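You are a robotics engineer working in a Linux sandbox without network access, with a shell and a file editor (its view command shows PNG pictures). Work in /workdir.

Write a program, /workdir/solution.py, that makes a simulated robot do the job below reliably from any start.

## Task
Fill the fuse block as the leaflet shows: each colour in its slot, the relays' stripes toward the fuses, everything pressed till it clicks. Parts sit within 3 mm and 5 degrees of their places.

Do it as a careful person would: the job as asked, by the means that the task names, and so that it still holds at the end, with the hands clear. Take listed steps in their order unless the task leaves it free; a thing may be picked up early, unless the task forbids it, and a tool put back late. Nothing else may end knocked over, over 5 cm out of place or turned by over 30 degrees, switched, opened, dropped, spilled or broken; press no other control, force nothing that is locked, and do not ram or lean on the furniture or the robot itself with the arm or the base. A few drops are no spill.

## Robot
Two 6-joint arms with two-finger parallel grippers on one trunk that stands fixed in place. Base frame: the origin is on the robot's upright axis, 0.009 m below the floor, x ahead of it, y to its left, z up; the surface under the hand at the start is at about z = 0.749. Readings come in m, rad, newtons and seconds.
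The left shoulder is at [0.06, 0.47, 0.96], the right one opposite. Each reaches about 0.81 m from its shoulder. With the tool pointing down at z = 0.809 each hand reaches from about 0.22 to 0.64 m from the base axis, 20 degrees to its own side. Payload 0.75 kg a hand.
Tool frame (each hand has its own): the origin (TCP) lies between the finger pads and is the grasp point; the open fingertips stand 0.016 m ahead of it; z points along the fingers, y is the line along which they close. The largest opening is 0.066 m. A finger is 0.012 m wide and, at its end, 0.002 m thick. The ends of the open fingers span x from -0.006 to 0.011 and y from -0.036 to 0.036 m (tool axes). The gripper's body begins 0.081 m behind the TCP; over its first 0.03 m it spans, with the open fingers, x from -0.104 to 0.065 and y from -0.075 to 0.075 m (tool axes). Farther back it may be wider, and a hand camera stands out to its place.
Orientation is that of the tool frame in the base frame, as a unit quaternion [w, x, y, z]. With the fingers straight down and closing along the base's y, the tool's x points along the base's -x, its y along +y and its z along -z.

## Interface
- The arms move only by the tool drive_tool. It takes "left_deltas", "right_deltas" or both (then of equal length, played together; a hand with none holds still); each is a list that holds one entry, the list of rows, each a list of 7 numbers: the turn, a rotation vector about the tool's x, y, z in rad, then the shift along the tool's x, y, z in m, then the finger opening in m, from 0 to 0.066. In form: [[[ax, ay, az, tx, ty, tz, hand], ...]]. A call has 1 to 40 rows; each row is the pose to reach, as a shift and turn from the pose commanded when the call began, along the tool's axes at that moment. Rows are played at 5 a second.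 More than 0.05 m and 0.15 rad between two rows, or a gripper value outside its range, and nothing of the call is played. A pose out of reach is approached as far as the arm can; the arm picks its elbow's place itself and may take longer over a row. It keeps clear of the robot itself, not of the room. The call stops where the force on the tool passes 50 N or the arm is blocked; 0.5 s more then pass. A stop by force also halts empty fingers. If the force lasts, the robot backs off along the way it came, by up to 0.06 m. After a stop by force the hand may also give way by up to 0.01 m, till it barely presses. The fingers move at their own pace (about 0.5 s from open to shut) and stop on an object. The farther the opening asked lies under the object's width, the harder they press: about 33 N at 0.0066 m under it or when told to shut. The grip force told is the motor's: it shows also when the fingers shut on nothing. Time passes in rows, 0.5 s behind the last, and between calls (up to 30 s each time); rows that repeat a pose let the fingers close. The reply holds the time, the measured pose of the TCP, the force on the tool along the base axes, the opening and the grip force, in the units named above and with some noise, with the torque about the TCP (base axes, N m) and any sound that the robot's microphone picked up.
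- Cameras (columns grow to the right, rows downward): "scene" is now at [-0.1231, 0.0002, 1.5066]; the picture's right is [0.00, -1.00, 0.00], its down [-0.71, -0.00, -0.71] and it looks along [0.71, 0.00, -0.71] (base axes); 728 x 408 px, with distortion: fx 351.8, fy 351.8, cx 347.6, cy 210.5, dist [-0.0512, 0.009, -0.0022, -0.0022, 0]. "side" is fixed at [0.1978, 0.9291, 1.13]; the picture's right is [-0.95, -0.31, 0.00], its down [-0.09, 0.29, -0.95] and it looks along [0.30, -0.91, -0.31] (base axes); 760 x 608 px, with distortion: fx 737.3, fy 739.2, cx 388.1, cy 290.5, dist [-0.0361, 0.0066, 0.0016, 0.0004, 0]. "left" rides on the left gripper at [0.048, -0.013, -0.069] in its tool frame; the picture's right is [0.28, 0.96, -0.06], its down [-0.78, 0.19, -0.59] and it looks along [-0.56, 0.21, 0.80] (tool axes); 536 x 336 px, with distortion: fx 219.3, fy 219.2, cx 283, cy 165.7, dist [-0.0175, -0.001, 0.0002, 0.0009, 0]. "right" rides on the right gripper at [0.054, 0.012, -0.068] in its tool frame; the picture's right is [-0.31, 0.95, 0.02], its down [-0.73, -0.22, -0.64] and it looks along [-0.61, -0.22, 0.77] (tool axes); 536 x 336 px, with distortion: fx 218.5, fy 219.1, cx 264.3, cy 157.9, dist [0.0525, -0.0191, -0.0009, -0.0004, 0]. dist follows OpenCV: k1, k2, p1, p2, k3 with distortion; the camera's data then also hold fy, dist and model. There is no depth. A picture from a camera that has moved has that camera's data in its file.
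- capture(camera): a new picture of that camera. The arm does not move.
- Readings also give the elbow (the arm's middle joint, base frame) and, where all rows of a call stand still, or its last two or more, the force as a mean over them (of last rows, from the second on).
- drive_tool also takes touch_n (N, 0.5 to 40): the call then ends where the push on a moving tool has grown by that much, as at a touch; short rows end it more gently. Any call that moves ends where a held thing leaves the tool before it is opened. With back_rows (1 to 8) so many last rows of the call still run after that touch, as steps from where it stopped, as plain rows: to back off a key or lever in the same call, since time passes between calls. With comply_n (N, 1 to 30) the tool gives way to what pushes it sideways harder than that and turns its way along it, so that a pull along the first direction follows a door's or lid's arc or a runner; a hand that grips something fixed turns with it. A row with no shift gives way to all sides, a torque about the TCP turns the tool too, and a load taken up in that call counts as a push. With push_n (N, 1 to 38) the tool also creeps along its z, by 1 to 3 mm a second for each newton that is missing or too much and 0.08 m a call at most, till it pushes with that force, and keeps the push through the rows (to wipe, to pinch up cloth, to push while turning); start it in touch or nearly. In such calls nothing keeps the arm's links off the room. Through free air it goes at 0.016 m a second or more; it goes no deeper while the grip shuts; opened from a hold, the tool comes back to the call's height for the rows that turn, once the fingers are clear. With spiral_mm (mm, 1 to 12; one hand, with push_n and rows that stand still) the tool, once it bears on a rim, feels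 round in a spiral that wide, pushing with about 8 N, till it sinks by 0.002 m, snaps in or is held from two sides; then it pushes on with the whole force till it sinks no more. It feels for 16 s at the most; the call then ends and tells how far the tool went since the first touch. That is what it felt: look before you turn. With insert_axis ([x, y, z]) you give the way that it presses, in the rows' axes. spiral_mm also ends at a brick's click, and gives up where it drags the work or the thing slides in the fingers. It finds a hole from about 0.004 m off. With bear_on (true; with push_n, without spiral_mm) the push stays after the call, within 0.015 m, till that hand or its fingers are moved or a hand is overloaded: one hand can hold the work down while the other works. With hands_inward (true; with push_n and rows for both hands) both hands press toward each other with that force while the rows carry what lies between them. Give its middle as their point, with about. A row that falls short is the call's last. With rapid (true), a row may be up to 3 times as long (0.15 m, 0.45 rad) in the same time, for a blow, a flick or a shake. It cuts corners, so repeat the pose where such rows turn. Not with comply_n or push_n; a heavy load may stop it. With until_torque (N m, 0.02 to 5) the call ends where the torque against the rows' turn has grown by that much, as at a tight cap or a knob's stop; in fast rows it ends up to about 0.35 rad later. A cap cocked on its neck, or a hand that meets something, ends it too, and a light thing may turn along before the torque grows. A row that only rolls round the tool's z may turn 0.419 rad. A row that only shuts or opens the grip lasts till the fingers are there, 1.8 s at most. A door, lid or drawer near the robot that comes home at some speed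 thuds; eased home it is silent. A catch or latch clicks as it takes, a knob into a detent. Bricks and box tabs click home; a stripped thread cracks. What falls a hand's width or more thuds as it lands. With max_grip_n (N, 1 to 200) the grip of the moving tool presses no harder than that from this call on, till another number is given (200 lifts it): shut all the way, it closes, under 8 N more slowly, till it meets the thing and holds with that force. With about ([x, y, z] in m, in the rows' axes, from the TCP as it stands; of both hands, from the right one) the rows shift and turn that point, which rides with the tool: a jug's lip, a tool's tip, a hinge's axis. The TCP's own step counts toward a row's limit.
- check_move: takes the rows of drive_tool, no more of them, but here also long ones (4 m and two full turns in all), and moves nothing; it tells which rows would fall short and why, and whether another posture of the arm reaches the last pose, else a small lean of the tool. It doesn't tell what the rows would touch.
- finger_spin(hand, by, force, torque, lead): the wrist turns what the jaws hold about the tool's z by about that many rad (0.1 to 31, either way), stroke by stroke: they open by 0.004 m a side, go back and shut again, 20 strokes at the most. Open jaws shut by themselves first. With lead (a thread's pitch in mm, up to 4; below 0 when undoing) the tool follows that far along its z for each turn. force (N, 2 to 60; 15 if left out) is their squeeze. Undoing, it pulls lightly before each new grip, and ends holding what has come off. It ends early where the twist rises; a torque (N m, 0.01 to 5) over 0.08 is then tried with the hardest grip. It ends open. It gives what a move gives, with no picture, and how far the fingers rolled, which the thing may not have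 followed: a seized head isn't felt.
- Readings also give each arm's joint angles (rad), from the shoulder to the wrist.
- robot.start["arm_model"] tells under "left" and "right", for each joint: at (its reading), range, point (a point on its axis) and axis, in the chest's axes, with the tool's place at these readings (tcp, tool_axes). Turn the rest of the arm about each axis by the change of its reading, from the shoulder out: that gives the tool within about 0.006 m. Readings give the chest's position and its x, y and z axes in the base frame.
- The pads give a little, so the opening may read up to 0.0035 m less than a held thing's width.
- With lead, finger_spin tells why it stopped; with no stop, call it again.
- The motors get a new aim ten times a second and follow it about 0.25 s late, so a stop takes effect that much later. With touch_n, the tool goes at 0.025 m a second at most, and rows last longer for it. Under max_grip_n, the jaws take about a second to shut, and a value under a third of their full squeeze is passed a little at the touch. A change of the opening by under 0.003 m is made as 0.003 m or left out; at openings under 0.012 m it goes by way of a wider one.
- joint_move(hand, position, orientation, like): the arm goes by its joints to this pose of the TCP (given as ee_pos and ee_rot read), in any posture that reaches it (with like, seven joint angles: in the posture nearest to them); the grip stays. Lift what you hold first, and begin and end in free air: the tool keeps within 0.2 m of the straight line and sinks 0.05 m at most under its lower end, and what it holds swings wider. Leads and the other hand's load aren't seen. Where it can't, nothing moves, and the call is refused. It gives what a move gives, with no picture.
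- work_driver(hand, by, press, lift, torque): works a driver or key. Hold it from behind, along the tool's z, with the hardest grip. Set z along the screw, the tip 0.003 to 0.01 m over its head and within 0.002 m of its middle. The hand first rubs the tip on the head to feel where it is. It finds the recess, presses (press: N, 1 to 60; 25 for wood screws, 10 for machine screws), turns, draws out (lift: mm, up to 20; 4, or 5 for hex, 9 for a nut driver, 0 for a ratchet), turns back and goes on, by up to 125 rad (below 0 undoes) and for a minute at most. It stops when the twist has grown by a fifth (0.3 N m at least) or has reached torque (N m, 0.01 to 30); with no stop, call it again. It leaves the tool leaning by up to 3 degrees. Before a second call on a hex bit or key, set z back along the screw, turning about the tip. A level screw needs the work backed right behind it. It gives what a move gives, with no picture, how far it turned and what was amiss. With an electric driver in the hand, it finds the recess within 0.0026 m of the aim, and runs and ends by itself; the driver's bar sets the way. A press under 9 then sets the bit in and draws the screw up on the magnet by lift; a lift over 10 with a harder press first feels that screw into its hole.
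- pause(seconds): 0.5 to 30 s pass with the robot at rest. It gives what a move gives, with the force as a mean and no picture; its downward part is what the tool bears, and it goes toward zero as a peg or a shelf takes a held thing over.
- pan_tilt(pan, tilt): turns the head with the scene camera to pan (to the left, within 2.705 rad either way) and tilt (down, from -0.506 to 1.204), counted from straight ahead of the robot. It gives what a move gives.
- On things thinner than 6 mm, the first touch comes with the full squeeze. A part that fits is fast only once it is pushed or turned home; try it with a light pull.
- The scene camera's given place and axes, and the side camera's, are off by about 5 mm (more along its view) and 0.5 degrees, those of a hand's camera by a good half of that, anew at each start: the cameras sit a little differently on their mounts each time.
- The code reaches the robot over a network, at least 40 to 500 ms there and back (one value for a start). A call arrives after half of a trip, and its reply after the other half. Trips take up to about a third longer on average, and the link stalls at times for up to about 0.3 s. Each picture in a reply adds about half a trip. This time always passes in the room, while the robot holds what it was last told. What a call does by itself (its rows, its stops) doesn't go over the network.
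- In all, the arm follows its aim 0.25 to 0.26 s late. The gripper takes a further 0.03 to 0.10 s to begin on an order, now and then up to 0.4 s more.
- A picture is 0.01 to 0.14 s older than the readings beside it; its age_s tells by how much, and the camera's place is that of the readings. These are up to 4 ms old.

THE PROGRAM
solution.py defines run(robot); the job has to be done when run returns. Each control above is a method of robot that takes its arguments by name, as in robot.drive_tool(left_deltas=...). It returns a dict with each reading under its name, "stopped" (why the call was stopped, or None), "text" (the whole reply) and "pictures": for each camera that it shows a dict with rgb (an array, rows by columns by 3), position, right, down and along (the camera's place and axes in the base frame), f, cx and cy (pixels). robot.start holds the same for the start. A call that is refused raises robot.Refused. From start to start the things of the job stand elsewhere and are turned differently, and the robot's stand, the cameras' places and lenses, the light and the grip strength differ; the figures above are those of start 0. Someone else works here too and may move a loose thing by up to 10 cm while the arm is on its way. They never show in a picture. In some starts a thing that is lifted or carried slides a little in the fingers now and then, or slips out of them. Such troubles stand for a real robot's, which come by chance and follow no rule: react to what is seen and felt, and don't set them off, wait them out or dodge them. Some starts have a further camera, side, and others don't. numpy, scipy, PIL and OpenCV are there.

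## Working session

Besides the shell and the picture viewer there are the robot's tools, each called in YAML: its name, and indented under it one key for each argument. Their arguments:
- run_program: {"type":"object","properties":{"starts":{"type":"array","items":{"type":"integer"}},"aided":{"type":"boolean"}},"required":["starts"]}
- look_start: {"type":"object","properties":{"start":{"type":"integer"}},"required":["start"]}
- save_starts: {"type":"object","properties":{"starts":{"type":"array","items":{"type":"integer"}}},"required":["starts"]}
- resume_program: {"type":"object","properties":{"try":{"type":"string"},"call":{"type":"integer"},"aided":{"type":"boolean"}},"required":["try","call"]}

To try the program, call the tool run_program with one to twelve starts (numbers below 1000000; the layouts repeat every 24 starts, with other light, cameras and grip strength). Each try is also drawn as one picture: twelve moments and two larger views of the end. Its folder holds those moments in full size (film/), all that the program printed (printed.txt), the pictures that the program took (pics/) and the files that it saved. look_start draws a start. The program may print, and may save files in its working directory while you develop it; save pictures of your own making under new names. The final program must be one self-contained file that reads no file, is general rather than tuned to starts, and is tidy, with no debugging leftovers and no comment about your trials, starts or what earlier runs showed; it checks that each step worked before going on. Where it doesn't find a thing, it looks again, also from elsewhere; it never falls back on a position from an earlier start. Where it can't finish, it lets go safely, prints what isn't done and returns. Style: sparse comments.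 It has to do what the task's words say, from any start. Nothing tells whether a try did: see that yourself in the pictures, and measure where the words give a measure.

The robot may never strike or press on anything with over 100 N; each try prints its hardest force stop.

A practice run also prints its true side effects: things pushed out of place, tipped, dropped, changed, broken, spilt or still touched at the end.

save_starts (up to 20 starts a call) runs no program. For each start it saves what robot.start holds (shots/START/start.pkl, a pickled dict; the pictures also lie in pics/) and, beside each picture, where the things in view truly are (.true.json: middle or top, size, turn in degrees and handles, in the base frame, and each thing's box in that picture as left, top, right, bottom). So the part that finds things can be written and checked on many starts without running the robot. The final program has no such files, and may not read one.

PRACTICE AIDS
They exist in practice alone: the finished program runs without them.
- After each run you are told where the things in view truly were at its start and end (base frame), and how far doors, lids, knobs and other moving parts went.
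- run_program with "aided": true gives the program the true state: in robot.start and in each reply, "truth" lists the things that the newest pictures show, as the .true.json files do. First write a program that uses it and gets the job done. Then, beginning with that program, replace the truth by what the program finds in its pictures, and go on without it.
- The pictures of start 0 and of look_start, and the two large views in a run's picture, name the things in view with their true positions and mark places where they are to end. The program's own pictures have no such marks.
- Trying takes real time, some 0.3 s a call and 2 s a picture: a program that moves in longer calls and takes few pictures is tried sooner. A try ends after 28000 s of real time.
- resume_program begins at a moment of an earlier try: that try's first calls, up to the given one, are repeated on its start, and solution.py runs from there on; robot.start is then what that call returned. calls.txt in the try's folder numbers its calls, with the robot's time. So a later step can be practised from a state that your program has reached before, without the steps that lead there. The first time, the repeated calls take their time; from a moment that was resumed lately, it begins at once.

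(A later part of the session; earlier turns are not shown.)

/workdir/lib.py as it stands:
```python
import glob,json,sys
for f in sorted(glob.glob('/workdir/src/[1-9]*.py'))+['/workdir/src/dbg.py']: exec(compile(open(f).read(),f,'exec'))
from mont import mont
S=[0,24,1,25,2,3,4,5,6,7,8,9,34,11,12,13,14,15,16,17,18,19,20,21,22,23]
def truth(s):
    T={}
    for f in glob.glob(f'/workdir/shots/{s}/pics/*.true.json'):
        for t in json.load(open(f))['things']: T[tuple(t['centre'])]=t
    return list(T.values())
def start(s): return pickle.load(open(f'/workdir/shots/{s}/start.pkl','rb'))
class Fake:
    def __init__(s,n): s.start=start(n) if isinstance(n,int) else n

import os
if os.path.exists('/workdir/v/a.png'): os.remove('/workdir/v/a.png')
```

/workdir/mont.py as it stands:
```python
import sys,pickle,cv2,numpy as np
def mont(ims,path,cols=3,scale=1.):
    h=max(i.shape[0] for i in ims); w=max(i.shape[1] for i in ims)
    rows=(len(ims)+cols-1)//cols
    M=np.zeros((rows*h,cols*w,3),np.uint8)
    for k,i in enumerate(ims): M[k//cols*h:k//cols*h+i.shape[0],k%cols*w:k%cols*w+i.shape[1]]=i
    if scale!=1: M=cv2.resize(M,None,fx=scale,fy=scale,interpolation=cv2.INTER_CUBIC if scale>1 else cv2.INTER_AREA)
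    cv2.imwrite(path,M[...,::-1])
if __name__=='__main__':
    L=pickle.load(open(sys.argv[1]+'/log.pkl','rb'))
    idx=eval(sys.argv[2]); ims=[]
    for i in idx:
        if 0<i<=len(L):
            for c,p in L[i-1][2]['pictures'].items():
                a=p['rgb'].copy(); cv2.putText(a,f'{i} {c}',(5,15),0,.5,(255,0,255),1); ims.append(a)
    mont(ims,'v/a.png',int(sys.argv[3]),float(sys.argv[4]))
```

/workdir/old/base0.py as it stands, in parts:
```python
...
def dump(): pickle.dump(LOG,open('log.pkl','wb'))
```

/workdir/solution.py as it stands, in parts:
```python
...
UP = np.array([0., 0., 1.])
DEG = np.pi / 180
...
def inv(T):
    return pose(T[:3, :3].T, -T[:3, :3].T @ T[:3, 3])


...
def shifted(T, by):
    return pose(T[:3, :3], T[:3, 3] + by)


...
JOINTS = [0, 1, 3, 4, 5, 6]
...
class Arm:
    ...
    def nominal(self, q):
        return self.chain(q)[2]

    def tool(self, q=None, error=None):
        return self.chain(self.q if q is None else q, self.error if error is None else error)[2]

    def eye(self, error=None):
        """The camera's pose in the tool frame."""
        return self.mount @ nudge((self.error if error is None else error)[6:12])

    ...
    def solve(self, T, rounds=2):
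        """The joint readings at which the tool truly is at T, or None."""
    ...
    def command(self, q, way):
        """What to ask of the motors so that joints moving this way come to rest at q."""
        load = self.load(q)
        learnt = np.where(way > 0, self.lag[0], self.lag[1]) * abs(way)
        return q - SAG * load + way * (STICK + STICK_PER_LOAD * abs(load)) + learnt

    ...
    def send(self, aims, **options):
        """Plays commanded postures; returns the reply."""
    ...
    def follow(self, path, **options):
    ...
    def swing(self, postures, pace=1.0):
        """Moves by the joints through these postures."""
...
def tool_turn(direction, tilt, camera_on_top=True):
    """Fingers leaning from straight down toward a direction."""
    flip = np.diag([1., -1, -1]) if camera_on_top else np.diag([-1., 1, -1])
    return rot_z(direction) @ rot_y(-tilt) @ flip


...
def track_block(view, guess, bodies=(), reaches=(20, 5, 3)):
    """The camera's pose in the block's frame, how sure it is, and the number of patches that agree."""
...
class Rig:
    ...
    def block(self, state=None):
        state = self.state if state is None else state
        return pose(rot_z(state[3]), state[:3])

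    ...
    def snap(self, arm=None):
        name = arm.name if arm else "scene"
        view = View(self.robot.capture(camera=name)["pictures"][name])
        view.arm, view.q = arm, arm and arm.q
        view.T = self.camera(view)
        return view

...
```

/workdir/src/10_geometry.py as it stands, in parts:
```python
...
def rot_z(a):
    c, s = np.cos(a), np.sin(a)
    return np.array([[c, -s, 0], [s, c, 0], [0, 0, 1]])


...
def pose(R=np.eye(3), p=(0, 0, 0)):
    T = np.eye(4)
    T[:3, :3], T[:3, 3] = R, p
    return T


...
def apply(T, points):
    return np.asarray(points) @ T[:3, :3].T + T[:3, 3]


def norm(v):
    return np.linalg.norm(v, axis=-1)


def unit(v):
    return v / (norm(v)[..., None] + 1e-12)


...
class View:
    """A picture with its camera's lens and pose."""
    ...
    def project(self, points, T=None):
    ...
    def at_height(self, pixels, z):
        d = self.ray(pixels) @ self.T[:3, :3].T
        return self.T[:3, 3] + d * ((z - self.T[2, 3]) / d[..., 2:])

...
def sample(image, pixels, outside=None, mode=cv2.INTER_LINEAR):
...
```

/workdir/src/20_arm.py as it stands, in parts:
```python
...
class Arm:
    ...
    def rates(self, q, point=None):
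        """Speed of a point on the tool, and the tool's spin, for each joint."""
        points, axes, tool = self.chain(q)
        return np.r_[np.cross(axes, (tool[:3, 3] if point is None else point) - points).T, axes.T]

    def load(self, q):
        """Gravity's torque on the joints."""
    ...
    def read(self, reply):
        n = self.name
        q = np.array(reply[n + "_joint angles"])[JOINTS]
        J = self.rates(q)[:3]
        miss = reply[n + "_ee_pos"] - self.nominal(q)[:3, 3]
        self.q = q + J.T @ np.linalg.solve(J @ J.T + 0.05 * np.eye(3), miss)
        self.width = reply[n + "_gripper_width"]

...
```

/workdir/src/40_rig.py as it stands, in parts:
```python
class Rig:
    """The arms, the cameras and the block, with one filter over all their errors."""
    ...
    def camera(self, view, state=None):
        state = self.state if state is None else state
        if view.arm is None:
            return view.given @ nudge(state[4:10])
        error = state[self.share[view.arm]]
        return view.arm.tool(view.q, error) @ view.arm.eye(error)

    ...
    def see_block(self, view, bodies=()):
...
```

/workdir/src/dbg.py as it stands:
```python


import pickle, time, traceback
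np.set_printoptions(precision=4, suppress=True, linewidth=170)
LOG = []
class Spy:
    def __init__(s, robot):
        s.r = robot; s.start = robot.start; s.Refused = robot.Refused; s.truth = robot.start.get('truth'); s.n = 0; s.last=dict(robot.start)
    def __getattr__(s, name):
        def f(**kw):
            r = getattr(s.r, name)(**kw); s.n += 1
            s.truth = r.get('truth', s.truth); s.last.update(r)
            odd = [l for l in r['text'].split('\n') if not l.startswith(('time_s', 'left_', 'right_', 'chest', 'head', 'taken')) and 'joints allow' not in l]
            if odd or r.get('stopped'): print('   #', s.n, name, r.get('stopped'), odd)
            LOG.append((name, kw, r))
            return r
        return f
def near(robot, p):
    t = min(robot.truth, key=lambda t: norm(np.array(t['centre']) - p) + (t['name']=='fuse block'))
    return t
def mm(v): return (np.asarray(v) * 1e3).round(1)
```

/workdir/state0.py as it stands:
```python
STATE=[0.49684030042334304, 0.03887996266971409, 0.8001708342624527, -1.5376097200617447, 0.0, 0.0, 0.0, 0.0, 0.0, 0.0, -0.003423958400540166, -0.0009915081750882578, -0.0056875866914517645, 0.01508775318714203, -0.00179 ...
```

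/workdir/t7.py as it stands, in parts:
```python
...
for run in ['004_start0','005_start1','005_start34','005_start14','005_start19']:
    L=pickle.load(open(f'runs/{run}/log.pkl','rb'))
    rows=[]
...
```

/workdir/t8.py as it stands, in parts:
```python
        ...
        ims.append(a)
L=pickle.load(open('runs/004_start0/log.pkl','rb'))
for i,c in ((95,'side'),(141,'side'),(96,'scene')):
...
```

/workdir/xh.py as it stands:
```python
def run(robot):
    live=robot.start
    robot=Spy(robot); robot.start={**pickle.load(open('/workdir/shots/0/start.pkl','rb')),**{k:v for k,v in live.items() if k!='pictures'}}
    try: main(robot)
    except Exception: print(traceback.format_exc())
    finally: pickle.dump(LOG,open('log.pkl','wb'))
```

View /workdir/v/a.png

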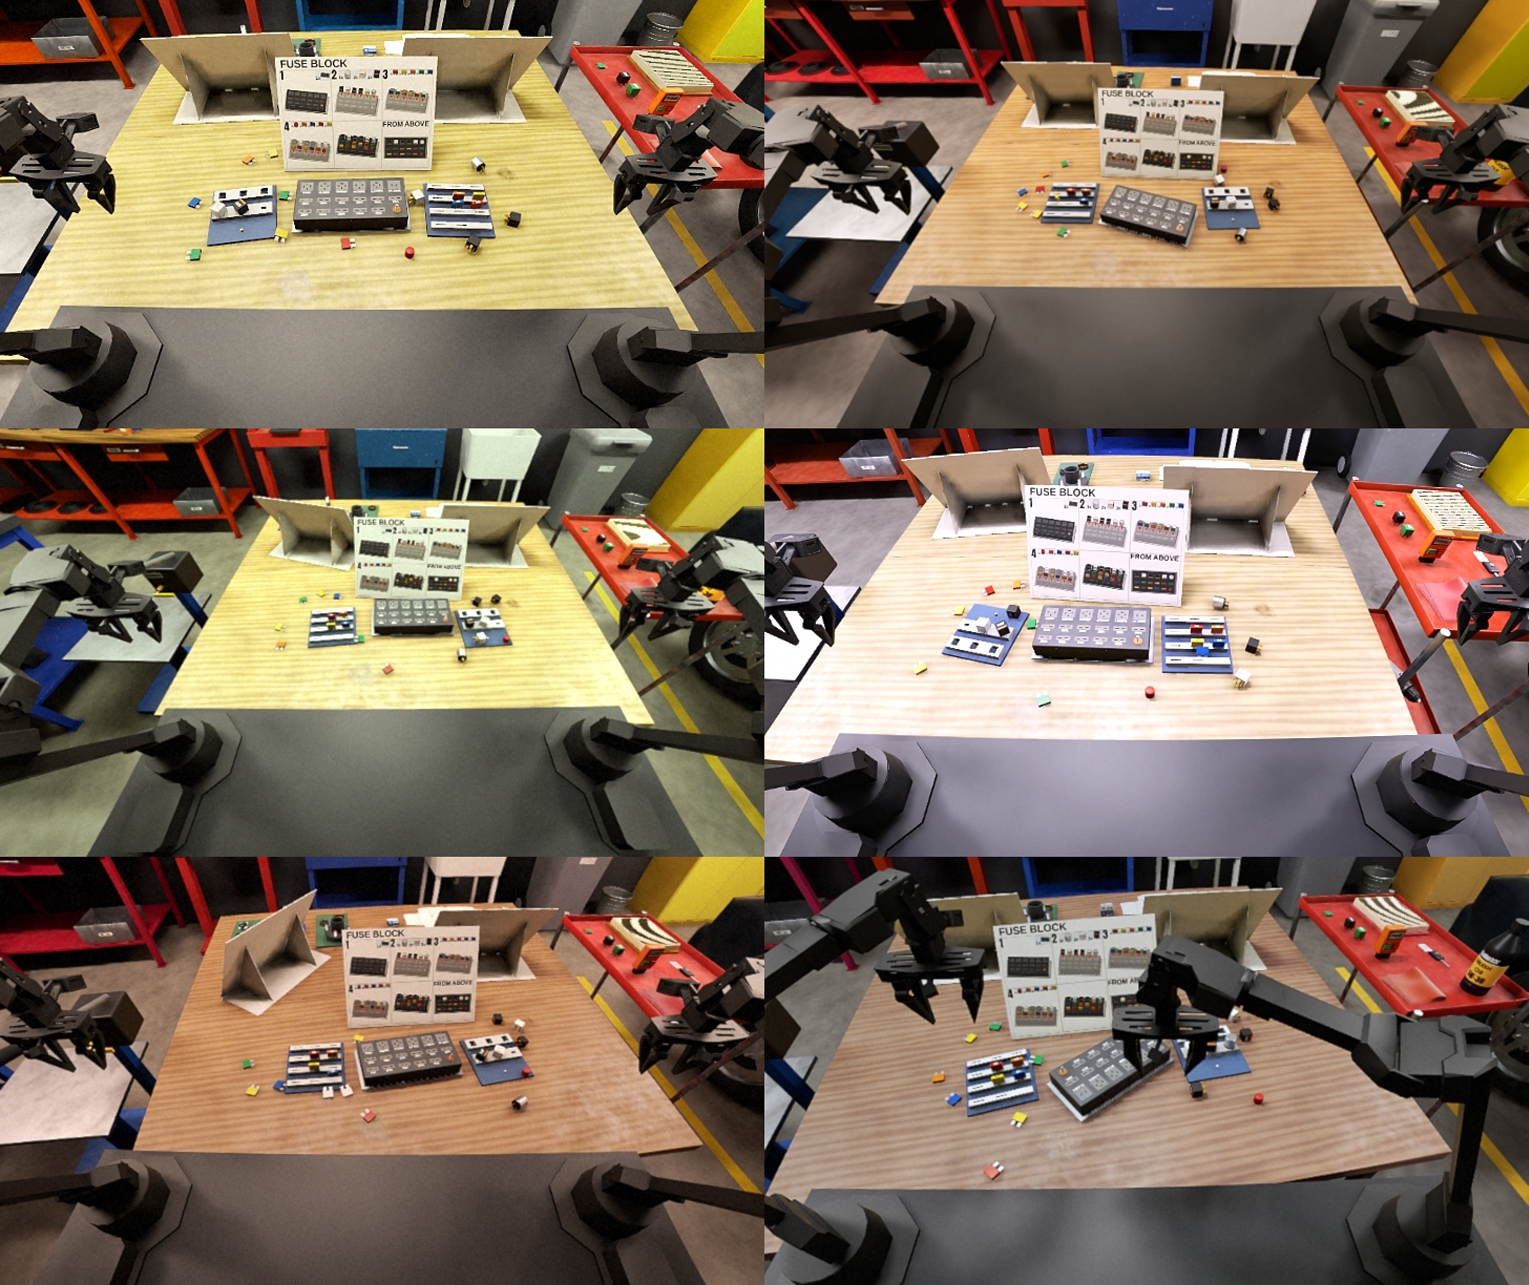

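```bash
cd /workdir; cat > t1.py <<'E'
exec(open('lib.py').read()); exec(open('state0.py').read())
rig=Rig(Fake(0)); rig.state[:]=STATE
L=pickle.load(open('runs/004_start0/log.pkl','rb'))
def V(i):
    n=list(L[i][3])[0]; v=View(L[i][3][n])
    if n in('scene','side'): v.arm=None; return v
    a=rig.arms[n=='right']; a.read(L[i-1][2]);  v.arm=a; v.q=a.q; v.T=rig.camera(v); return v
def V2(run,i):
    M=pickle.load(open(f'runs/{run}/log.pkl','rb')); n=list(M[i-1][2]['pictures'])[0]; v=View(M[i-1][2]['pictures'][n]); a=rig.arms[n=='right']; a.read(M[i-2][2]); v.arm=a; v.q=a.q; v.T=rig.camera(v); return v
def ortho(v,T,w,h,k,g=20):
    U,W=np.meshgrid(np.arange(-w,w,1/k),np.arange(h,-h,-1/k)); im=sample(v.rgb,v.project(apply(T,np.stack([U,W,0*U],-1)/1e3)),0).copy()
    for u in range(-w,w,g): im[::3,int((u+w)*k)]=(255,0,255); cv2.putText(im,str(u),(int((u+w)*k),12),0,.35,(255,0,0))
    for u in range(-h+g,h,g): im[int((h-u)*k),::3]=(255,0,255); cv2.putText(im,str(u),(0,int((h-u)*k)),0,.35,(255,0,0))
    return im
if __name__=='__main__':
  sc=V(3); print(rig.see_block(sc)); rig.state[:]=STATE; sd=View(start(0)['pictures']['side'])
  C=[]
  for a,b in [((286/1.05,170/1.05),(220,382)),((430/1.05,170/1.05),(335,262)),((435/1.05,56/1.05),(259,127)),((275/1.05,57/1.05),(89,158))]:
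    C.append(least_squares(lambda p:np.r_[sc.project(p)-a,(sd.project(p)-b)],[.7,0,.8]).x)
  C=np.array(C); print(C, sc.at_height([[286/1.05,170/1.05],[430/1.05,170/1.05]],.75))
  ex=unit(C[2]-C[3]); ey=unit(C[3]-C[0]); print(norm(C[2]-C[3]),norm(C[3]-C[0]),ey)
  R=rot_z(-np.pi/2)
  mont([ortho(V(76),pose(R,[.49,-.255,.769]),100,100,2.5),ortho(V(76),pose(R,[.49,-.255,.753]),100,100,2.5),ortho(V(47),pose(R,[.48,.325,.753]),100,100,2.5),ortho(V2('011_start0',28),pose(R,[.48,.325,.771]),100,100,2.5),ortho(V2('011_start0',22),pose(R,[.48,.325,.753]),100,100,2.5),ortho(sc,pose(np.c_[ex,ey,np.cross(ex,ey)],(C[0]+C[2])/2),200,200,1.25)],'v/a.png',3)
E
python t1.py
```

```text
21
[[ 0.6382  0.2257  0.7555]
 [ 0.6467 -0.1825  0.7871]
 [ 0.7841 -0.1815  1.015 ]
 [ 0.7853  0.232   1.0167]] [[ 0.6383  0.2265  0.75  ]
 [ 0.6392 -0.1883  0.75  ]]
0.4135026359420941 0.2998132373777272 [0.4906 0.021  0.8711]
```

View /workdir/v/a.png

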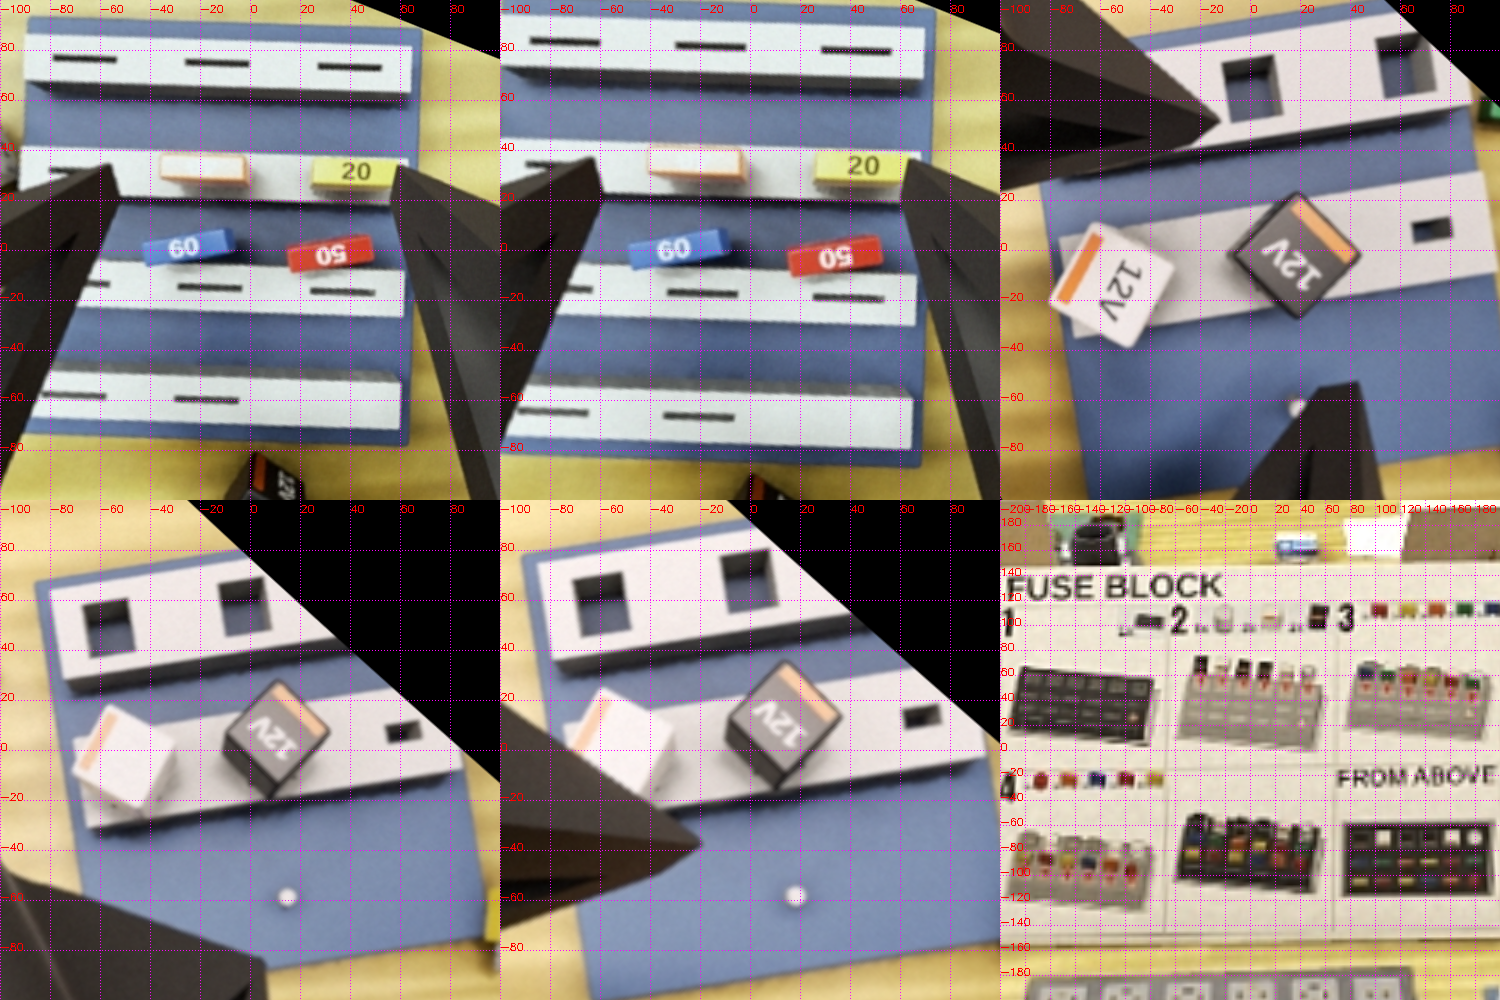

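```bash
cd /workdir; cp t1.py tv.py; cat > x1.py <<'E'
def main(robot):
    rig=Rig(robot); L,R=rig.arms; rig.state[:]=STATE; a=R
    q=a.solve(pose(tool_turn(0,35*DEG),[.49,0,.84])); a.swing([q]); c=a.command(q,np.zeros(6)); D=[]
    for d in np.r_[-12,np.arange(3,12,.5),np.arange(4,-5,-.5)]:
        r=a.send([c+d/1e3]); v=rig.snap(a); T=track_block(v,inv(rig.block())@v.T)[0]; E=inv(rig.block())@v.T
        D.append(np.r_[d,(np.array(r['right_joint angles'])[JOINTS]-q)*1e3,mm(apply(T,[0,0,.1])),mm(apply(E,[0,0,.1]))])
    np.save('d.npy',D)
E
cat src/[1-4]*.py src/dbg.py state0.py xh.py x1.py > solution.py
```

```text
(no output)
```

resume_program:
  try: "runs/006_start0"
  call: 57

```text
start 0: the program ran to its end; ended at 72 s after 4 calls; force stops 0; side effects: none; picture: runs/012_start0/film.png
truly, at the start (base frame, m): fuse block middle [0.497, 0.038, 0.783], turned -88.0 degrees; cube relay middle [0.457, -0.374, 0.763], turned 73.0 degrees; cube relay middle [0.469, 0.372, 0.777], turned 151.0 degrees; cube relay middle [0.478, 0.318, 0.777], turned 45.0 degrees; cube relay middle [0.377, -0.257, 0.763], turned 149.0 degrees; cube relay middle [0.527, -0.131, 0.763], turned -63.0 degrees; flasher can middle [0.652, -0.326, 0.764], turned 25.0 degrees; blade fuse middle [0.515, 0.453, 0.753], turned 159.0 degrees; blade fuse middle [0.351, 0.414, 0.753], turned 6.0 degrees; blade fuse middle [0.681, 0.342, 0.753], turned 148.0 degrees; blade fuse middle [0.406, 0.209, 0.758], turned 85.0 degrees; blade fuse middle [0.387, 0.043, 0.753], turned -170.0 degrees; blade fuse middle [0.543, 0.214, 0.753], turned 173.0 degrees; blade fuse middle [0.517, -0.293, 0.776], turned -92.0 degrees; blade fuse middle [0.49, -0.285, 0.774],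 turned 99.0 degrees; blade fuse middle [0.709, 0.283, 0.753], turned 21.0 degrees
truly, at the end (base frame, m): fuse block middle [0.497, 0.038, 0.783], turned -88.0 degrees; cube relay middle [0.457, -0.374, 0.763], turned 73.0 degrees; cube relay middle [0.469, 0.372, 0.777], turned 151.0 degrees; cube relay middle [0.478, 0.318, 0.777], turned 45.0 degrees; cube relay middle [0.377, -0.257, 0.763], turned 149.0 degrees; cube relay middle [0.527, -0.131, 0.763], turned -63.0 degrees; flasher can middle [0.652, -0.326, 0.764], turned 25.0 degrees; blade fuse middle [0.515, 0.453, 0.753], turned 159.0 degrees; blade fuse middle [0.351, 0.414, 0.753], turned 6.0 degrees; blade fuse middle [0.681, 0.342, 0.753], turned 148.0 degrees; blade fuse middle [0.406, 0.209, 0.758], turned 85.0 degrees; blade fuse middle [0.387, 0.043, 0.753], turned -170.0 degrees; blade fuse middle [0.543, 0.214, 0.753], turned 173.0 degrees; blade fuse middle [0.517, -0.293, 0.776], turned -92.0 degrees; blade fuse middle [0.49, -0.285, 0.774], turned 99.0 degrees; blade fuse middle [0.709, 0.283, 0.753], turned 21.0 degrees
Traceback (most recent call last):
  File "solution.py", line 578, in run
    try: main(robot)
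         ~~~~^^^^^^^
  File "solution.py", line 585, in main
    r=a.send([c+d/1e3]); v=rig.snap(a); T=track_block(v,inv(rig.block())@v.T)[0]; E=inv(rig.block())@v.T
                                          ~~~~~~~~~~~~~~~~~~~~~~~~~~~~~~~~~~~^^^
TypeError: 'NoneType' object is not subscriptable
```

```bash
cd /workdir; python -c "
import numpy as np
D=np.load('runs/012_start0/d.npy'); D[:,7:]-=D[0,7:]
for d in D: print(' '.join('%4.1f'%x for x in d))"
```

```text
Traceback (most recent call last):
  File "<string>", line 3, in <module>
    D=np.load('runs/012_start0/d.npy'); D[:,7:]-=D[0,7:]
FileNotFoundError: [Errno 2] No such file or directory: 'runs/012_start0/d.npy'
```

```bash
cd /workdir; cat > xh.py <<'E'
def run(robot):
    robot=Spy(robot); robot.start=pickle.load(open('/workdir/shots/0/start.pkl','rb'))
    try: main(robot)
    except Exception: print(traceback.format_exc())
    finally: pickle.dump(LOG,open('log.pkl','wb'))
E
sed -i 's/; a=R$/; a=R; a.read(robot.last)/' x1.py; cat src/[1-4]*.py src/dbg.py state0.py xh.py x1.py > solution.py
```

```text
(no output)
```

resume_program:
  try: "runs/006_start0"
  call: 57

```text
start 0: the program ran to its end; ended at 117 s after 76 calls; force stops 0; side effects: none; picture: runs/013_start0/film.png
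truly, at the start (base frame, m): fuse block middle [0.497, 0.038, 0.783], turned -88.0 degrees; cube relay middle [0.457, -0.374, 0.763], turned 73.0 degrees; cube relay middle [0.469, 0.372, 0.777], turned 151.0 degrees; cube relay middle [0.478, 0.318, 0.777], turned 45.0 degrees; cube relay middle [0.377, -0.257, 0.763], turned 149.0 degrees; cube relay middle [0.527, -0.131, 0.763], turned -63.0 degrees; flasher can middle [0.652, -0.326, 0.764], turned 25.0 degrees; blade fuse middle [0.515, 0.453, 0.753], turned 159.0 degrees; blade fuse middle [0.351, 0.414, 0.753], turned 6.0 degrees; blade fuse middle [0.681, 0.342, 0.753], turned 148.0 degrees; blade fuse middle [0.406, 0.209, 0.758], turned 85.0 degrees; blade fuse middle [0.387, 0.043, 0.753], turned -170.0 degrees; blade fuse middle [0.543, 0.214, 0.753], turned 173.0 degrees; blade fuse middle [0.517, -0.293, 0.776], turned -92.0 degrees; blade fuse middle [0.49, -0.285, 0.774], turned 99.0 degrees; blade fuse middle [0.709, 0.283, 0.753], turned 21.0 degrees
truly, at the end (base frame, m): fuse block middle [0.497, 0.038, 0.783], turned -88.0 degrees; cube relay middle [0.457, -0.374, 0.763], turned 73.0 degrees; cube relay middle [0.469, 0.372, 0.777], turned 151.0 degrees; cube relay middle [0.478, 0.318, 0.777], turned 45.0 degrees; cube relay middle [0.377, -0.257, 0.763], turned 149.0 degrees; cube relay middle [0.527, -0.131, 0.763], turned -63.0 degrees; flasher can middle [0.652, -0.326, 0.764], turned 25.0 degrees; blade fuse middle [0.515, 0.453, 0.753], turned 159.0 degrees; blade fuse middle [0.351, 0.414, 0.753], turned 6.0 degrees; blade fuse middle [0.681, 0.342, 0.753], turned 148.0 degrees; blade fuse middle [0.406, 0.209, 0.758], turned 85.0 degrees; blade fuse middle [0.387, 0.043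, 0.753], turned -170.0 degrees; blade fuse middle [0.543, 0.214, 0.753], turned 173.0 degrees; blade fuse middle [0.517, -0.293, 0.776], turned -92.0 degrees; blade fuse middle [0.49, -0.285, 0.774], turned 99.0 degrees; blade fuse middle [0.709, 0.283, 0.753], turned 21.0 degrees
```

```bash
cd /workdir; python -c "
import numpy as np
D=np.load('runs/013_start0/d.npy'); D[:,7:]-=D[0,7:]
for d in D: print(' '.join('%4.1f'%x for x in d))"
```

```text
-12.0 -5.7  4.2 -9.2 -10.3 -7.0 -7.5  0.0  0.0  0.0  0.0  0.0  0.0
 3.0 -5.7  2.2 -2.2  2.7 -3.0 -0.5  1.1 -3.0 -3.0  1.2 -2.9 -3.1
 3.5 -3.7  2.2  5.8  2.7 -3.0  4.5  1.9 -5.2 -6.1  1.8 -5.1 -6.3
 4.0 -1.7  2.2  7.8  2.7 -3.0  6.5  1.4 -6.0 -6.3  1.4 -6.0 -6.3
 4.5 -1.7  2.2  7.8  2.7 -3.0  6.5  1.3 -6.1 -6.3  1.3 -6.1 -6.3
 5.0  0.3  2.2 16.8  0.7 -9.0 13.5  2.0 -7.3 -8.9  1.8 -7.2 -9.0
 5.5  0.3  2.2 11.8  3.7  4.0 13.5  3.1 -7.9 -8.2  3.0 -7.9 -8.6
 6.0  1.3  2.2  9.8  3.7  5.0 13.5  2.5 -8.1 -7.7  2.3 -8.1 -7.8
 6.5  1.3  2.2  9.8  3.7  4.0 13.5  2.1 -8.1 -7.6  2.0 -8.1 -7.7
 7.0  1.3  2.2  9.8  3.7  4.0 13.5  2.1 -8.1 -7.6  2.0 -8.1 -7.7
 7.5  1.3  2.2  9.8  3.7  4.0 13.5  1.5 -8.8 -7.6  1.5 -8.5 -7.6
 8.0  1.3  2.2  9.8  3.7  4.0 13.5  1.5 -8.7 -7.6  1.5 -8.5 -7.6
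 8.5  3.3  2.2  9.8  3.7  4.0 13.5  0.8 -9.4 -7.6  0.9 -9.3 -7.8
 9.0  3.3  2.2 18.8  3.7 -2.0 18.5  1.7 -10.2 -10.1  1.5 -10.2 -10.0
 9.5  5.3  2.2 18.8  3.7  2.0 18.5  1.5 -11.1 -10.2  1.7 -10.9 -10.4
10.0  5.3  2.2 18.8  3.7  2.0 18.5  1.3 -11.3 -10.2  1.4 -11.3 -10.4
10.5  5.3  2.2 18.8  3.7  2.0 18.5  1.3 -11.3 -10.2  1.4 -11.3 -10.4
11.0  5.3  2.2 18.8  3.7  2.0 18.5  1.3 -11.3 -10.2  1.4 -11.3 -10.4
11.5  5.3  2.2 18.8 10.7  7.0  9.5  2.0 -12.9 -11.2  2.0 -12.7 -11.3
 4.0  5.3  2.2  7.8  9.7  9.0  4.5  0.4 -11.1 -7.6  0.3 -10.8 -7.4
 3.5  5.3  2.2  7.8  9.7  9.0  4.5  0.2 -11.0 -7.4  0.2 -10.8 -7.3
 3.0  5.3  2.2  0.8  9.7  9.0  0.5 -1.0 -10.1 -5.5 -0.8 -10.0 -5.6
 2.5  5.3  2.2  0.8  9.7 11.0  0.5 -0.9 -10.0 -5.1 -0.7 -9.9 -5.2
 2.0  5.3  2.2  0.8  9.7 11.0  0.5 -0.9 -10.0 -5.1 -0.7 -9.9 -5.2
 1.5  5.3  2.2  0.8  7.7  7.0 -2.5 -1.6 -9.8 -4.9 -1.5 -9.8 -5.0
 1.0  5.3  2.2  0.8  7.7  5.0 -2.5 -1.8 -9.7 -4.8 -1.8 -9.7 -5.0
 0.5  5.3  2.2 -2.2 -3.3 -3.0  4.5 -3.3 -7.3 -2.6 -3.2 -7.2 -2.8
 0.0  5.3  2.2 -2.2 -3.3 -3.0  4.5 -3.3 -7.2 -2.6 -3.2 -7.1 -2.6
-0.5  5.3  2.2 -2.2 -3.3 -3.0  4.5 -3.3 -7.2 -2.6 -3.2 -7.1 -2.6
-1.0  5.3  2.2 -1.2 -3.3 -3.0  4.5 -3.3 -7.3 -2.8 -3.2 -7.2 -2.8
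-1.5  5.3  2.2 -1.2 -3.3 -3.0  4.5 -3.2 -7.3 -2.8 -3.1 -7.2 -2.8
-2.0  5.3  2.2 -1.2 -3.3 -2.0  0.5 -2.6 -7.4 -3.0 -2.6 -7.3 -3.1
-2.5  3.3  2.2 -1.2 -1.3 -0.0 -0.5 -1.7 -6.7 -3.1 -1.9 -6.9 -3.1
-3.0  1.3  2.2 -4.2  0.7  2.0 -6.5 -1.3 -6.1 -2.5 -1.3 -6.1 -2.6
-3.5  1.3  2.2 -6.2  0.7  2.0 -7.5 -1.2 -5.8 -2.2 -1.2 -5.6 -2.3
-4.0  0.3  2.2 -8.2  2.7  5.0 -11.5 -0.9 -5.3 -1.6 -0.9 -5.3 -1.7
-4.5  0.3  2.2 -8.2 -3.3  4.0 -11.5 -0.7 -4.5 -1.1 -0.8 -4.4 -1.1
```

```bash
cd /workdir; cat > t1.py <<'E'
exec(open('lib.py').read()); exec(open('state0.py').read())
rig=Rig(Fake(0)); a=rig.arms[1]
L=pickle.load(open('runs/013_start0/log.pkl','rb')); D=np.load('runs/013_start0/d.npy')
R=[l for l in L if l[0]=='drive_tool'][1:]
for d,l in list(zip(D,R))[:24]:
    r=l[2]; a.read(r); W=np.r_[r['right_contact_force'],r['right_wrist_torque']]
    print(d[:7].round(1),r['time_s'],(-a.rates(a.q).T@W).round(2),r.get('right_mean force'))
print(R[3][1])
E
python t1.py
```

```text
[-12.   -5.7   4.2  -9.2 -10.3  -7.   -7.5] 71.7 [-1.37 -1.31  0.44 -0.34  1.13 -0.07] None
[ 3.  -5.7  2.2 -2.2  2.7 -3.  -0.5] 73.1 [-0.46  0.62  1.79  0.36  1.49  0.1 ] None
[ 3.5 -3.7  2.2  5.8  2.7 -3.   4.5] 74.4 [-0.77  0.8   2.02  0.31  1.57  0.05] None
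[ 4.  -1.7  2.2  7.8  2.7 -3.   6.5] 75.6 [-0.22  1.02  2.15  0.42  1.5   0.05] None
[ 4.5 -1.7  2.2  7.8  2.7 -3.   6.5] 76.9 [-1.31  1.01  2.09  0.18  1.59  0.04] None
[ 5.   0.3  2.2 16.8  0.7 -9.  13.5] 78.1 [-1.21  0.89  2.08  0.16  1.64  0.03] None
[ 5.5  0.3  2.2 11.8  3.7  4.  13.5] 79.4 [ 0.99 -0.96 -2.06 -0.21 -1.56 -0.03] None
[ 6.   1.3  2.2  9.8  3.7  5.  13.5] 80.6 [ 0.54 -0.25 -0.23  0.09 -0.19  0.04] None
[ 6.5  1.3  2.2  9.8  3.7  4.  13.5] 81.9 [ 0.22 -0.23  0.39  0.08  0.46 -0.05] None
[ 7.   1.3  2.2  9.8  3.7  4.  13.5] 83.2 [ 0.28 -0.35 -0.4  -0.02 -0.23 -0.03] None
[ 7.5  1.3  2.2  9.8  3.7  4.  13.5] 84.4 [-0.72  0.61  1.19  0.12  0.89  0.02] None
[ 8.   1.3  2.2  9.8  3.7  4.  13.5] 85.7 [ 1.43  0.17 -0.37  0.24 -0.55 -0.01] None
[ 8.5  3.3  2.2  9.8  3.7  4.  13.5] 86.9 [-0.31  1.17  1.15  0.25  0.54  0.05] None
[ 9.   3.3  2.2 18.8  3.7 -2.  18.5] 88.4 [-0.05 -0.11  0.5  -0.05  0.57 -0.1 ] None
[ 9.5  5.3  2.2 18.8  3.7  2.  18.5] 89.8 [ 0.32 -0.05  0.11  0.01  0.14 -0.04] None
[10.   5.3  2.2 18.8  3.7  2.  18.5] 91.0 [ 0.29  0.43  0.66  0.14  0.32 -0.06] None
[10.5  5.3  2.2 18.8  3.7  2.  18.5] 92.3 [ 0.15  0.36  0.92  0.16  0.67 -0.04] None
[11.   5.3  2.2 18.8  3.7  2.  18.5] 93.5 [-0.57  1.1   1.25  0.11  0.68 -0.04] None
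[11.5  5.3  2.2 18.8 10.7  7.   9.5] 94.8 [ 1.02 -0.4  -1.47 -0.07 -1.26 -0.04] None
[4.  5.3 2.2 7.8 9.7 9.  4.5] 96.0 [ 1.2  -1.19 -1.99 -0.28 -1.46 -0.09] None
[3.5 5.3 2.2 7.8 9.7 9.  4.5] 97.2 [ 0.43 -0.18 -0.79 -0.2  -0.76 -0.1 ] None
[3.  5.3 2.2 0.8 9.7 9.  0.5] 98.5 [ 0.63 -0.8  -1.83 -0.33 -1.38 -0.06] None
[ 2.5  5.3  2.2  0.8  9.7 11.   0.5] 99.7 [ 0.39 -0.3  -0.4  -0.06 -0.31 -0.05] None
[ 2.   5.3  2.2  0.8  9.7 11.   0.5] 101.0 [ 0.05 -0.16 -0.14 -0.07 -0.09 -0.05] None
{'right_deltas': [[[-0.0007337607941689165, -0.0010773116704862597, -0.00014503549912804197, -0.0006775738304584111, 1.931647450163776e-05, 0.00018309105588265595, 0.066]]]}
```

```bash
cd /workdir; cat > x1.py <<'E'
def main(robot):
    rig=Rig(robot); L,R=rig.arms; rig.state[:]=STATE; a=R; a.read(robot.last); f=open('o.txt','w')
    T=pose(tool_turn(0,35*DEG),[.49,0,.84]); q=a.solve(T); a.swing([q]); c=a.command(q,np.zeros(6))
    def sh(t): print(t,mm(np.array(robot.last['right_joint angles'])[JOINTS]-q).round().astype(int),mm(a.tool()[:3,3]-T[:3,3]),file=f,flush=True)
    for i in range(6): a.send([c]); sh('hold')
    for j in (1,2,5):
        for d in (3,5,7,9,11,13,15,10,5,0): a.send([c+np.eye(6)[j]*d/1e3]); sh(f'j{j} {d}')
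    for o in (0,0,0,.5,1,1.5,2,2,0):
        U=shifted(T,[o/1e3,0,0]); a.follow([a.solve(shifted(U,UP*h)) for h in (.008,.014,.014,.009,.005,.002,0)]); sh(f'rep {o}')
E
cat src/[1-4]*.py src/dbg.py state0.py xh.py x1.py > solution.py
```

```text
(no output)
```

resume_program:
  try: "runs/006_start0"
  call: 57

```text
start 0: the program ran to its end; ended at 118 s after 47 calls; force stops 0; side effects: none; picture: runs/014_start0/film.png
truly, at the start (base frame, m): fuse block middle [0.497, 0.038, 0.783], turned -88.0 degrees; cube relay middle [0.457, -0.374, 0.763], turned 73.0 degrees; cube relay middle [0.469, 0.372, 0.777], turned 151.0 degrees; cube relay middle [0.478, 0.318, 0.777], turned 45.0 degrees; cube relay middle [0.377, -0.257, 0.763], turned 149.0 degrees; cube relay middle [0.527, -0.131, 0.763], turned -63.0 degrees; flasher can middle [0.652, -0.326, 0.764], turned 25.0 degrees; blade fuse middle [0.515, 0.453, 0.753], turned 159.0 degrees; blade fuse middle [0.351, 0.414, 0.753], turned 6.0 degrees; blade fuse middle [0.681, 0.342, 0.753], turned 148.0 degrees; blade fuse middle [0.406, 0.209, 0.758], turned 85.0 degrees; blade fuse middle [0.387, 0.043, 0.753], turned -170.0 degrees; blade fuse middle [0.543, 0.214, 0.753], turned 173.0 degrees; blade fuse middle [0.517, -0.293, 0.776], turned -92.0 degrees; blade fuse middle [0.49, -0.285, 0.774], turned 99.0 degrees; blade fuse middle [0.709, 0.283, 0.753], turned 21.0 degrees
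truly, at the end (base frame, m): fuse block middle [0.497, 0.038, 0.783], turned -88.0 degrees; cube relay middle [0.457, -0.374, 0.763], turned 73.0 degrees; cube relay middle [0.469, 0.372, 0.777], turned 151.0 degrees; cube relay middle [0.478, 0.318, 0.777], turned 45.0 degrees; cube relay middle [0.377, -0.257, 0.763], turned 149.0 degrees; cube relay middle [0.527, -0.131, 0.763], turned -63.0 degrees; flasher can middle [0.652, -0.326, 0.764], turned 25.0 degrees; blade fuse middle [0.515, 0.453, 0.753], turned 159.0 degrees; blade fuse middle [0.351, 0.414, 0.753], turned 6.0 degrees; blade fuse middle [0.681, 0.342, 0.753], turned 148.0 degrees; blade fuse middle [0.406, 0.209, 0.758], turned 85.0 degrees; blade fuse middle [0.387, 0.043, 0.753], turned -170.0 degrees; blade fuse middle [0.543, 0.214, 0.753], turned 173.0 degrees; blade fuse middle [0.517, -0.293, 0.776], turned -92.0 degrees; blade fuse middle [0.49, -0.285, 0.774], turned 99.0 degrees; blade fuse middle [0.709, 0.283, 0.753], turned 21.0 degrees
```

```bash
cd /workdir; cat runs/014_start0/o.txt
```

```text
hold [ 0  5 -6  4  0 -2] [ 0.3  0.5 -1.5]
hold [ 0  5 -6  4  0 -2] [ 0.3  0.5 -1.6]
hold [ 0  5 -6  4  0 -2] [ 0.3  0.5 -1.6]
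hold [ 0  5 -6  4  0 -2] [ 0.3  0.5 -1.6]
hold [ 0  5 -6  4  0 -2] [ 0.3  0.5 -1.6]
hold [ 0  5 -6  4  0 -2] [ 0.3  0.5 -1.6]
j1 3 [ 0  5 -6  4 -2 -2] [ 0.4  0.8 -1.6]
j1 5 [ 0  5  6 -1 -9  0] [-0.2 -0.6 -5.2]
j1 7 [  0   5  12  -3 -12   2] [-0.8 -1.2 -6.9]
j1 9 [ 0  5 12  3 -3  0] [-1.8 -2.5 -7.6]
j1 11 [ 0  5 10  3 -3  0] [-1.6 -2.3 -7.2]
j1 13 [ 0  5  8 -1  2  0] [-1.2 -2.7 -6.1]
j1 15 [ 0  5  8 -3  0  0] [-0.8 -2.6 -5.9]
j1 10 [ 0  5  8 -3  0  0] [-0.8 -2.7 -5.9]
j1 5 [ 0  5  8 -3  0  4] [-0.6 -2.7 -5.8]
j1 0 [ 0  5  6 -3  2  4] [-0.4 -2.5 -5.2]
j2 3 [ 0  5  8 -3 -7  4] [-0.2 -1.2 -5.4]
j2 5 [ 0  5  8 -4 -3  4] [-0.6 -2.2 -5.6]
j2 7 [ 0  5 10 -6 -3  4] [-0.3 -2.7 -6.2]
j2 9 [ 0  5 10  3  2  2] [-1.8 -3.3 -7.2]
j2 11 [ 0  5 10  3  2  2] [-1.8 -3.3 -7.2]
j2 13 [ 0  5 10  1  2  0] [-1.7 -3.3 -7.1]
j2 15 [ 0  5 10  1  2  0] [-1.6 -3.4 -7.1]
j2 10 [ 0  5 10  1  4  0] [-1.6 -3.7 -7.1]
j2 5 [ 0  5  3  1 11  0] [-1.1 -3.4 -5. ]
j2 0 [0 5 3 3 4 0] [-1.  -1.9 -4.6]
j5 3 [0 5 3 4 4 0] [-1.1 -1.8 -4.7]
j5 5 [0 5 3 4 4 0] [-1.1 -1.8 -4.7]
j5 7 [0 5 3 4 4 0] [-1.1 -1.6 -4.7]
j5 9 [ 0  5  3  4 -2  0] [-0.8 -0.9 -4.7]
j5 11 [ 0  5  3  4 -2  0] [-0.8 -0.9 -4.7]
j5 13 [ 0  5  3  4 -2  0] [-0.8 -0.9 -4.7]
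j5 15 [ 0  5 -4  4  9  2] [-0.7 -1.5 -2.9]
j5 10 [ 0  5 -4  4  9  2] [-0.7 -1.5 -2.9]
j5 5 [ 0  5 -4  4  5  0] [-0.4 -0.6 -2.7]
j5 0 [ 0  5 -4  4  5  0] [-0.4 -0.6 -2.7]
rep 0 [ 0 -2 13 -3  0  2] [-1.2 -3.2 -4.3]
rep 0 [ 0  0  1  1 -2 -2] [ 0.2 -0.2 -0.6]
rep 0 [ 0  5 -8  1 11 -4] [ 0.3 -0.9 -0.9]
rep 0.5 [ 0  5 -9 -4  7  0] [ 1.3 -0.7 -0.5]
rep 1 [  0   7 -11   3   5 -12] [ 0.8  0.1 -1.7]
rep 1.5 [  0   9 -15  -3   5  -4] [ 1.6  0.6 -0.8]
rep 2 [  0   7 -11  -4   7  -2] [ 1.4 -0.2 -0.2]
rep 2 [ 0  0  3 -6 -3  2] [ 0.6 -0.7 -1. ]
rep 0 [ 0  2 -2  3  2 -4] [ 0.2 -0.5 -0.8]
```

```bash
cd /workdir; cat > x1.py <<'E'
def main(robot):
    rig=Rig(robot); L,R=rig.arms; rig.state[:]=STATE; a=R; a.read(robot.last); f=open('o.txt','w')
    T=pose(tool_turn(0,35*DEG),[.49,0,.84]); q=a.solve(T); a.swing([q]); c=a.command(q,np.zeros(6))
    def sh(t): print(t,robot.last['time_s'],mm(np.array(robot.last['right_joint angles'])[JOINTS]-q).round().astype(int),mm(a.tool()[:3,3]-T[:3,3]),file=f,flush=True)
    def jm(q):
        T = a.nominal(q)
        x, y, z, w = Rotation.from_matrix(T[:3, :3]).as_quat().tolist()
        a.read(robot.joint_move(hand=a.name, position=T[:3, 3].tolist(), orientation=[w, x, y, z], like=np.insert(q, 2, 0).tolist()))
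    for d in (-20,0,2,4,6,8,10,12,14,16,18,20,10,5,3,1,-1,-3,-5,-7): jm(c+d/1e3); sh(d)
    jm(c+[0,-.05,0,0,0,0]); sh('a'); jm(c); sh('b'); jm(c+[-.8,-.5,.5,1,0,0]); sh('c'); jm(c); sh('d'); jm(c+[0,-.3,0,0,0,3]); sh('e')
E
cat src/[1-4]*.py src/dbg.py state0.py xh.py x1.py > solution.py
```

```text
(no output)
```

resume_program:
  try: "runs/006_start0"
  call: 57

```text
start 0: the program ran to its end; ended at 96 s after 27 calls; force stops 0; side effects: none; picture: runs/015_start0/film.png
truly, at the start (base frame, m): fuse block middle [0.497, 0.038, 0.783], turned -88.0 degrees; cube relay middle [0.457, -0.374, 0.763], turned 73.0 degrees; cube relay middle [0.469, 0.372, 0.777], turned 151.0 degrees; cube relay middle [0.478, 0.318, 0.777], turned 45.0 degrees; cube relay middle [0.377, -0.257, 0.763], turned 149.0 degrees; cube relay middle [0.527, -0.131, 0.763], turned -63.0 degrees; flasher can middle [0.652, -0.326, 0.764], turned 25.0 degrees; blade fuse middle [0.515, 0.453, 0.753], turned 159.0 degrees; blade fuse middle [0.351, 0.414, 0.753], turned 6.0 degrees; blade fuse middle [0.681, 0.342, 0.753], turned 148.0 degrees; blade fuse middle [0.406, 0.209, 0.758], turned 85.0 degrees; blade fuse middle [0.387, 0.043, 0.753], turned -170.0 degrees; blade fuse middle [0.543, 0.214, 0.753], turned 173.0 degrees; blade fuse middle [0.517, -0.293, 0.776], turned -92.0 degrees; blade fuse middle [0.49, -0.285, 0.774], turned 99.0 degrees; blade fuse middle [0.709, 0.283, 0.753], turned 21.0 degrees
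truly, at the end (base frame, m): fuse block middle [0.497, 0.038, 0.783], turned -88.0 degrees; cube relay middle [0.457, -0.374, 0.763], turned 73.0 degrees; cube relay middle [0.469, 0.372, 0.777], turned 151.0 degrees; cube relay middle [0.478, 0.318, 0.777], turned 45.0 degrees; cube relay middle [0.377, -0.257, 0.763], turned 149.0 degrees; cube relay middle [0.527, -0.131, 0.763], turned -63.0 degrees; flasher can middle [0.652, -0.326, 0.764], turned 25.0 degrees; blade fuse middle [0.515, 0.453, 0.753], turned 159.0 degrees; blade fuse middle [0.351, 0.414, 0.753], turned 6.0 degrees; blade fuse middle [0.681, 0.342, 0.753], turned 148.0 degrees; blade fuse middle [0.406, 0.209, 0.758], turned 85.0 degrees; blade fuse middle [0.387, 0.043, 0.753], turned -170.0 degrees; blade fuse middle [0.543, 0.214, 0.753], turned 173.0 degrees; blade fuse middle [0.517, -0.293, 0.776], turned -92.0 degrees; blade fuse middle [0.49, -0.285, 0.774], turned 99.0 degrees; blade fuse middle [0.709, 0.283, 0.753], turned 21.0 degrees
```

```bash
cd /workdir; cat runs/015_start0/o.txt
```

```text
-20 71.5 [-14  -9 -13 -17 -21 -12] [12.5 -0.2 12.1]
0 72.4 [-7 -9 -4 -1 -7 -2] [ 5.2 -0.2  7.4]
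2 73.2 [-4 -9  3 -1 -5  4] [ 2.5 -0.8  4.8]
4 74.0 [-2 -9  3  1 -2  6] [ 1.  -0.1  4.3]
6 74.8 [ 1 -7  3  1  9  8] [-1.4 -0.7  2.9]
8 75.6 [ 3 -7 10  3 11 10] [-3.3 -1.7  0.3]
10 76.4 [ 3 -7 10  4 11 10] [-3.8 -1.3  0.1]
12 77.2 [ 7 -7 12  6  7 12] [-5.5  0.2 -0.7]
14 78.0 [ 7 -3 12 13 14 12] [-7.1 -1.3 -4.2]
16 78.8 [10 -2 12 13 14 14] [-8.9  0.1 -5.1]
18 79.7 [12  7 15 22 24 18] [-12.2  -2.6 -12.8]
20 80.5 [14  7 17 22 21 22] [-13.3  -1.2 -12.9]
10 81.3 [14  7 17 13 12 14] [-11.6  -0.1 -11.9]
5 82.1 [12  7  3  8 14  6] [-8.6  1.5 -7.2]
3 82.9 [8 7 3 6 9 2] [-6.1  0.7 -6.7]
1 83.7 [8 7 3 1 9 0] [-5.4  0.5 -6.1]
-1 84.5 [ 7  7  3 -3  0  0] [-3.9  1.4 -5.5]
-3 85.3 [ 5  7  1 -3  2 -2] [-2.7  0.6 -5. ]
-5 86.1 [ 1  7 -4 -3  0 -4] [-0.5  0.7 -3.1]
-7 86.9 [ 0  7 -4 -3 -2 -8] [ 0.9  0.  -3.1]
a 87.8 [ -2 -33  -2   3   4  -4] [ 2.5  2.6 21.7]
b 88.6 [ -2 -16  -4  -3   2   0] [ 2.2  1.3 11.1]
c 90.6 [-796 -490  485  985    7    2] [  83.1 -310.1  101.9]
d 92.5 [  1 -14   6   3   2   0] [-1.4  0.6  6. ]
e 95.5 [   1 -290    5    3    2 2994] [  2.8   7.3 182.2]
```

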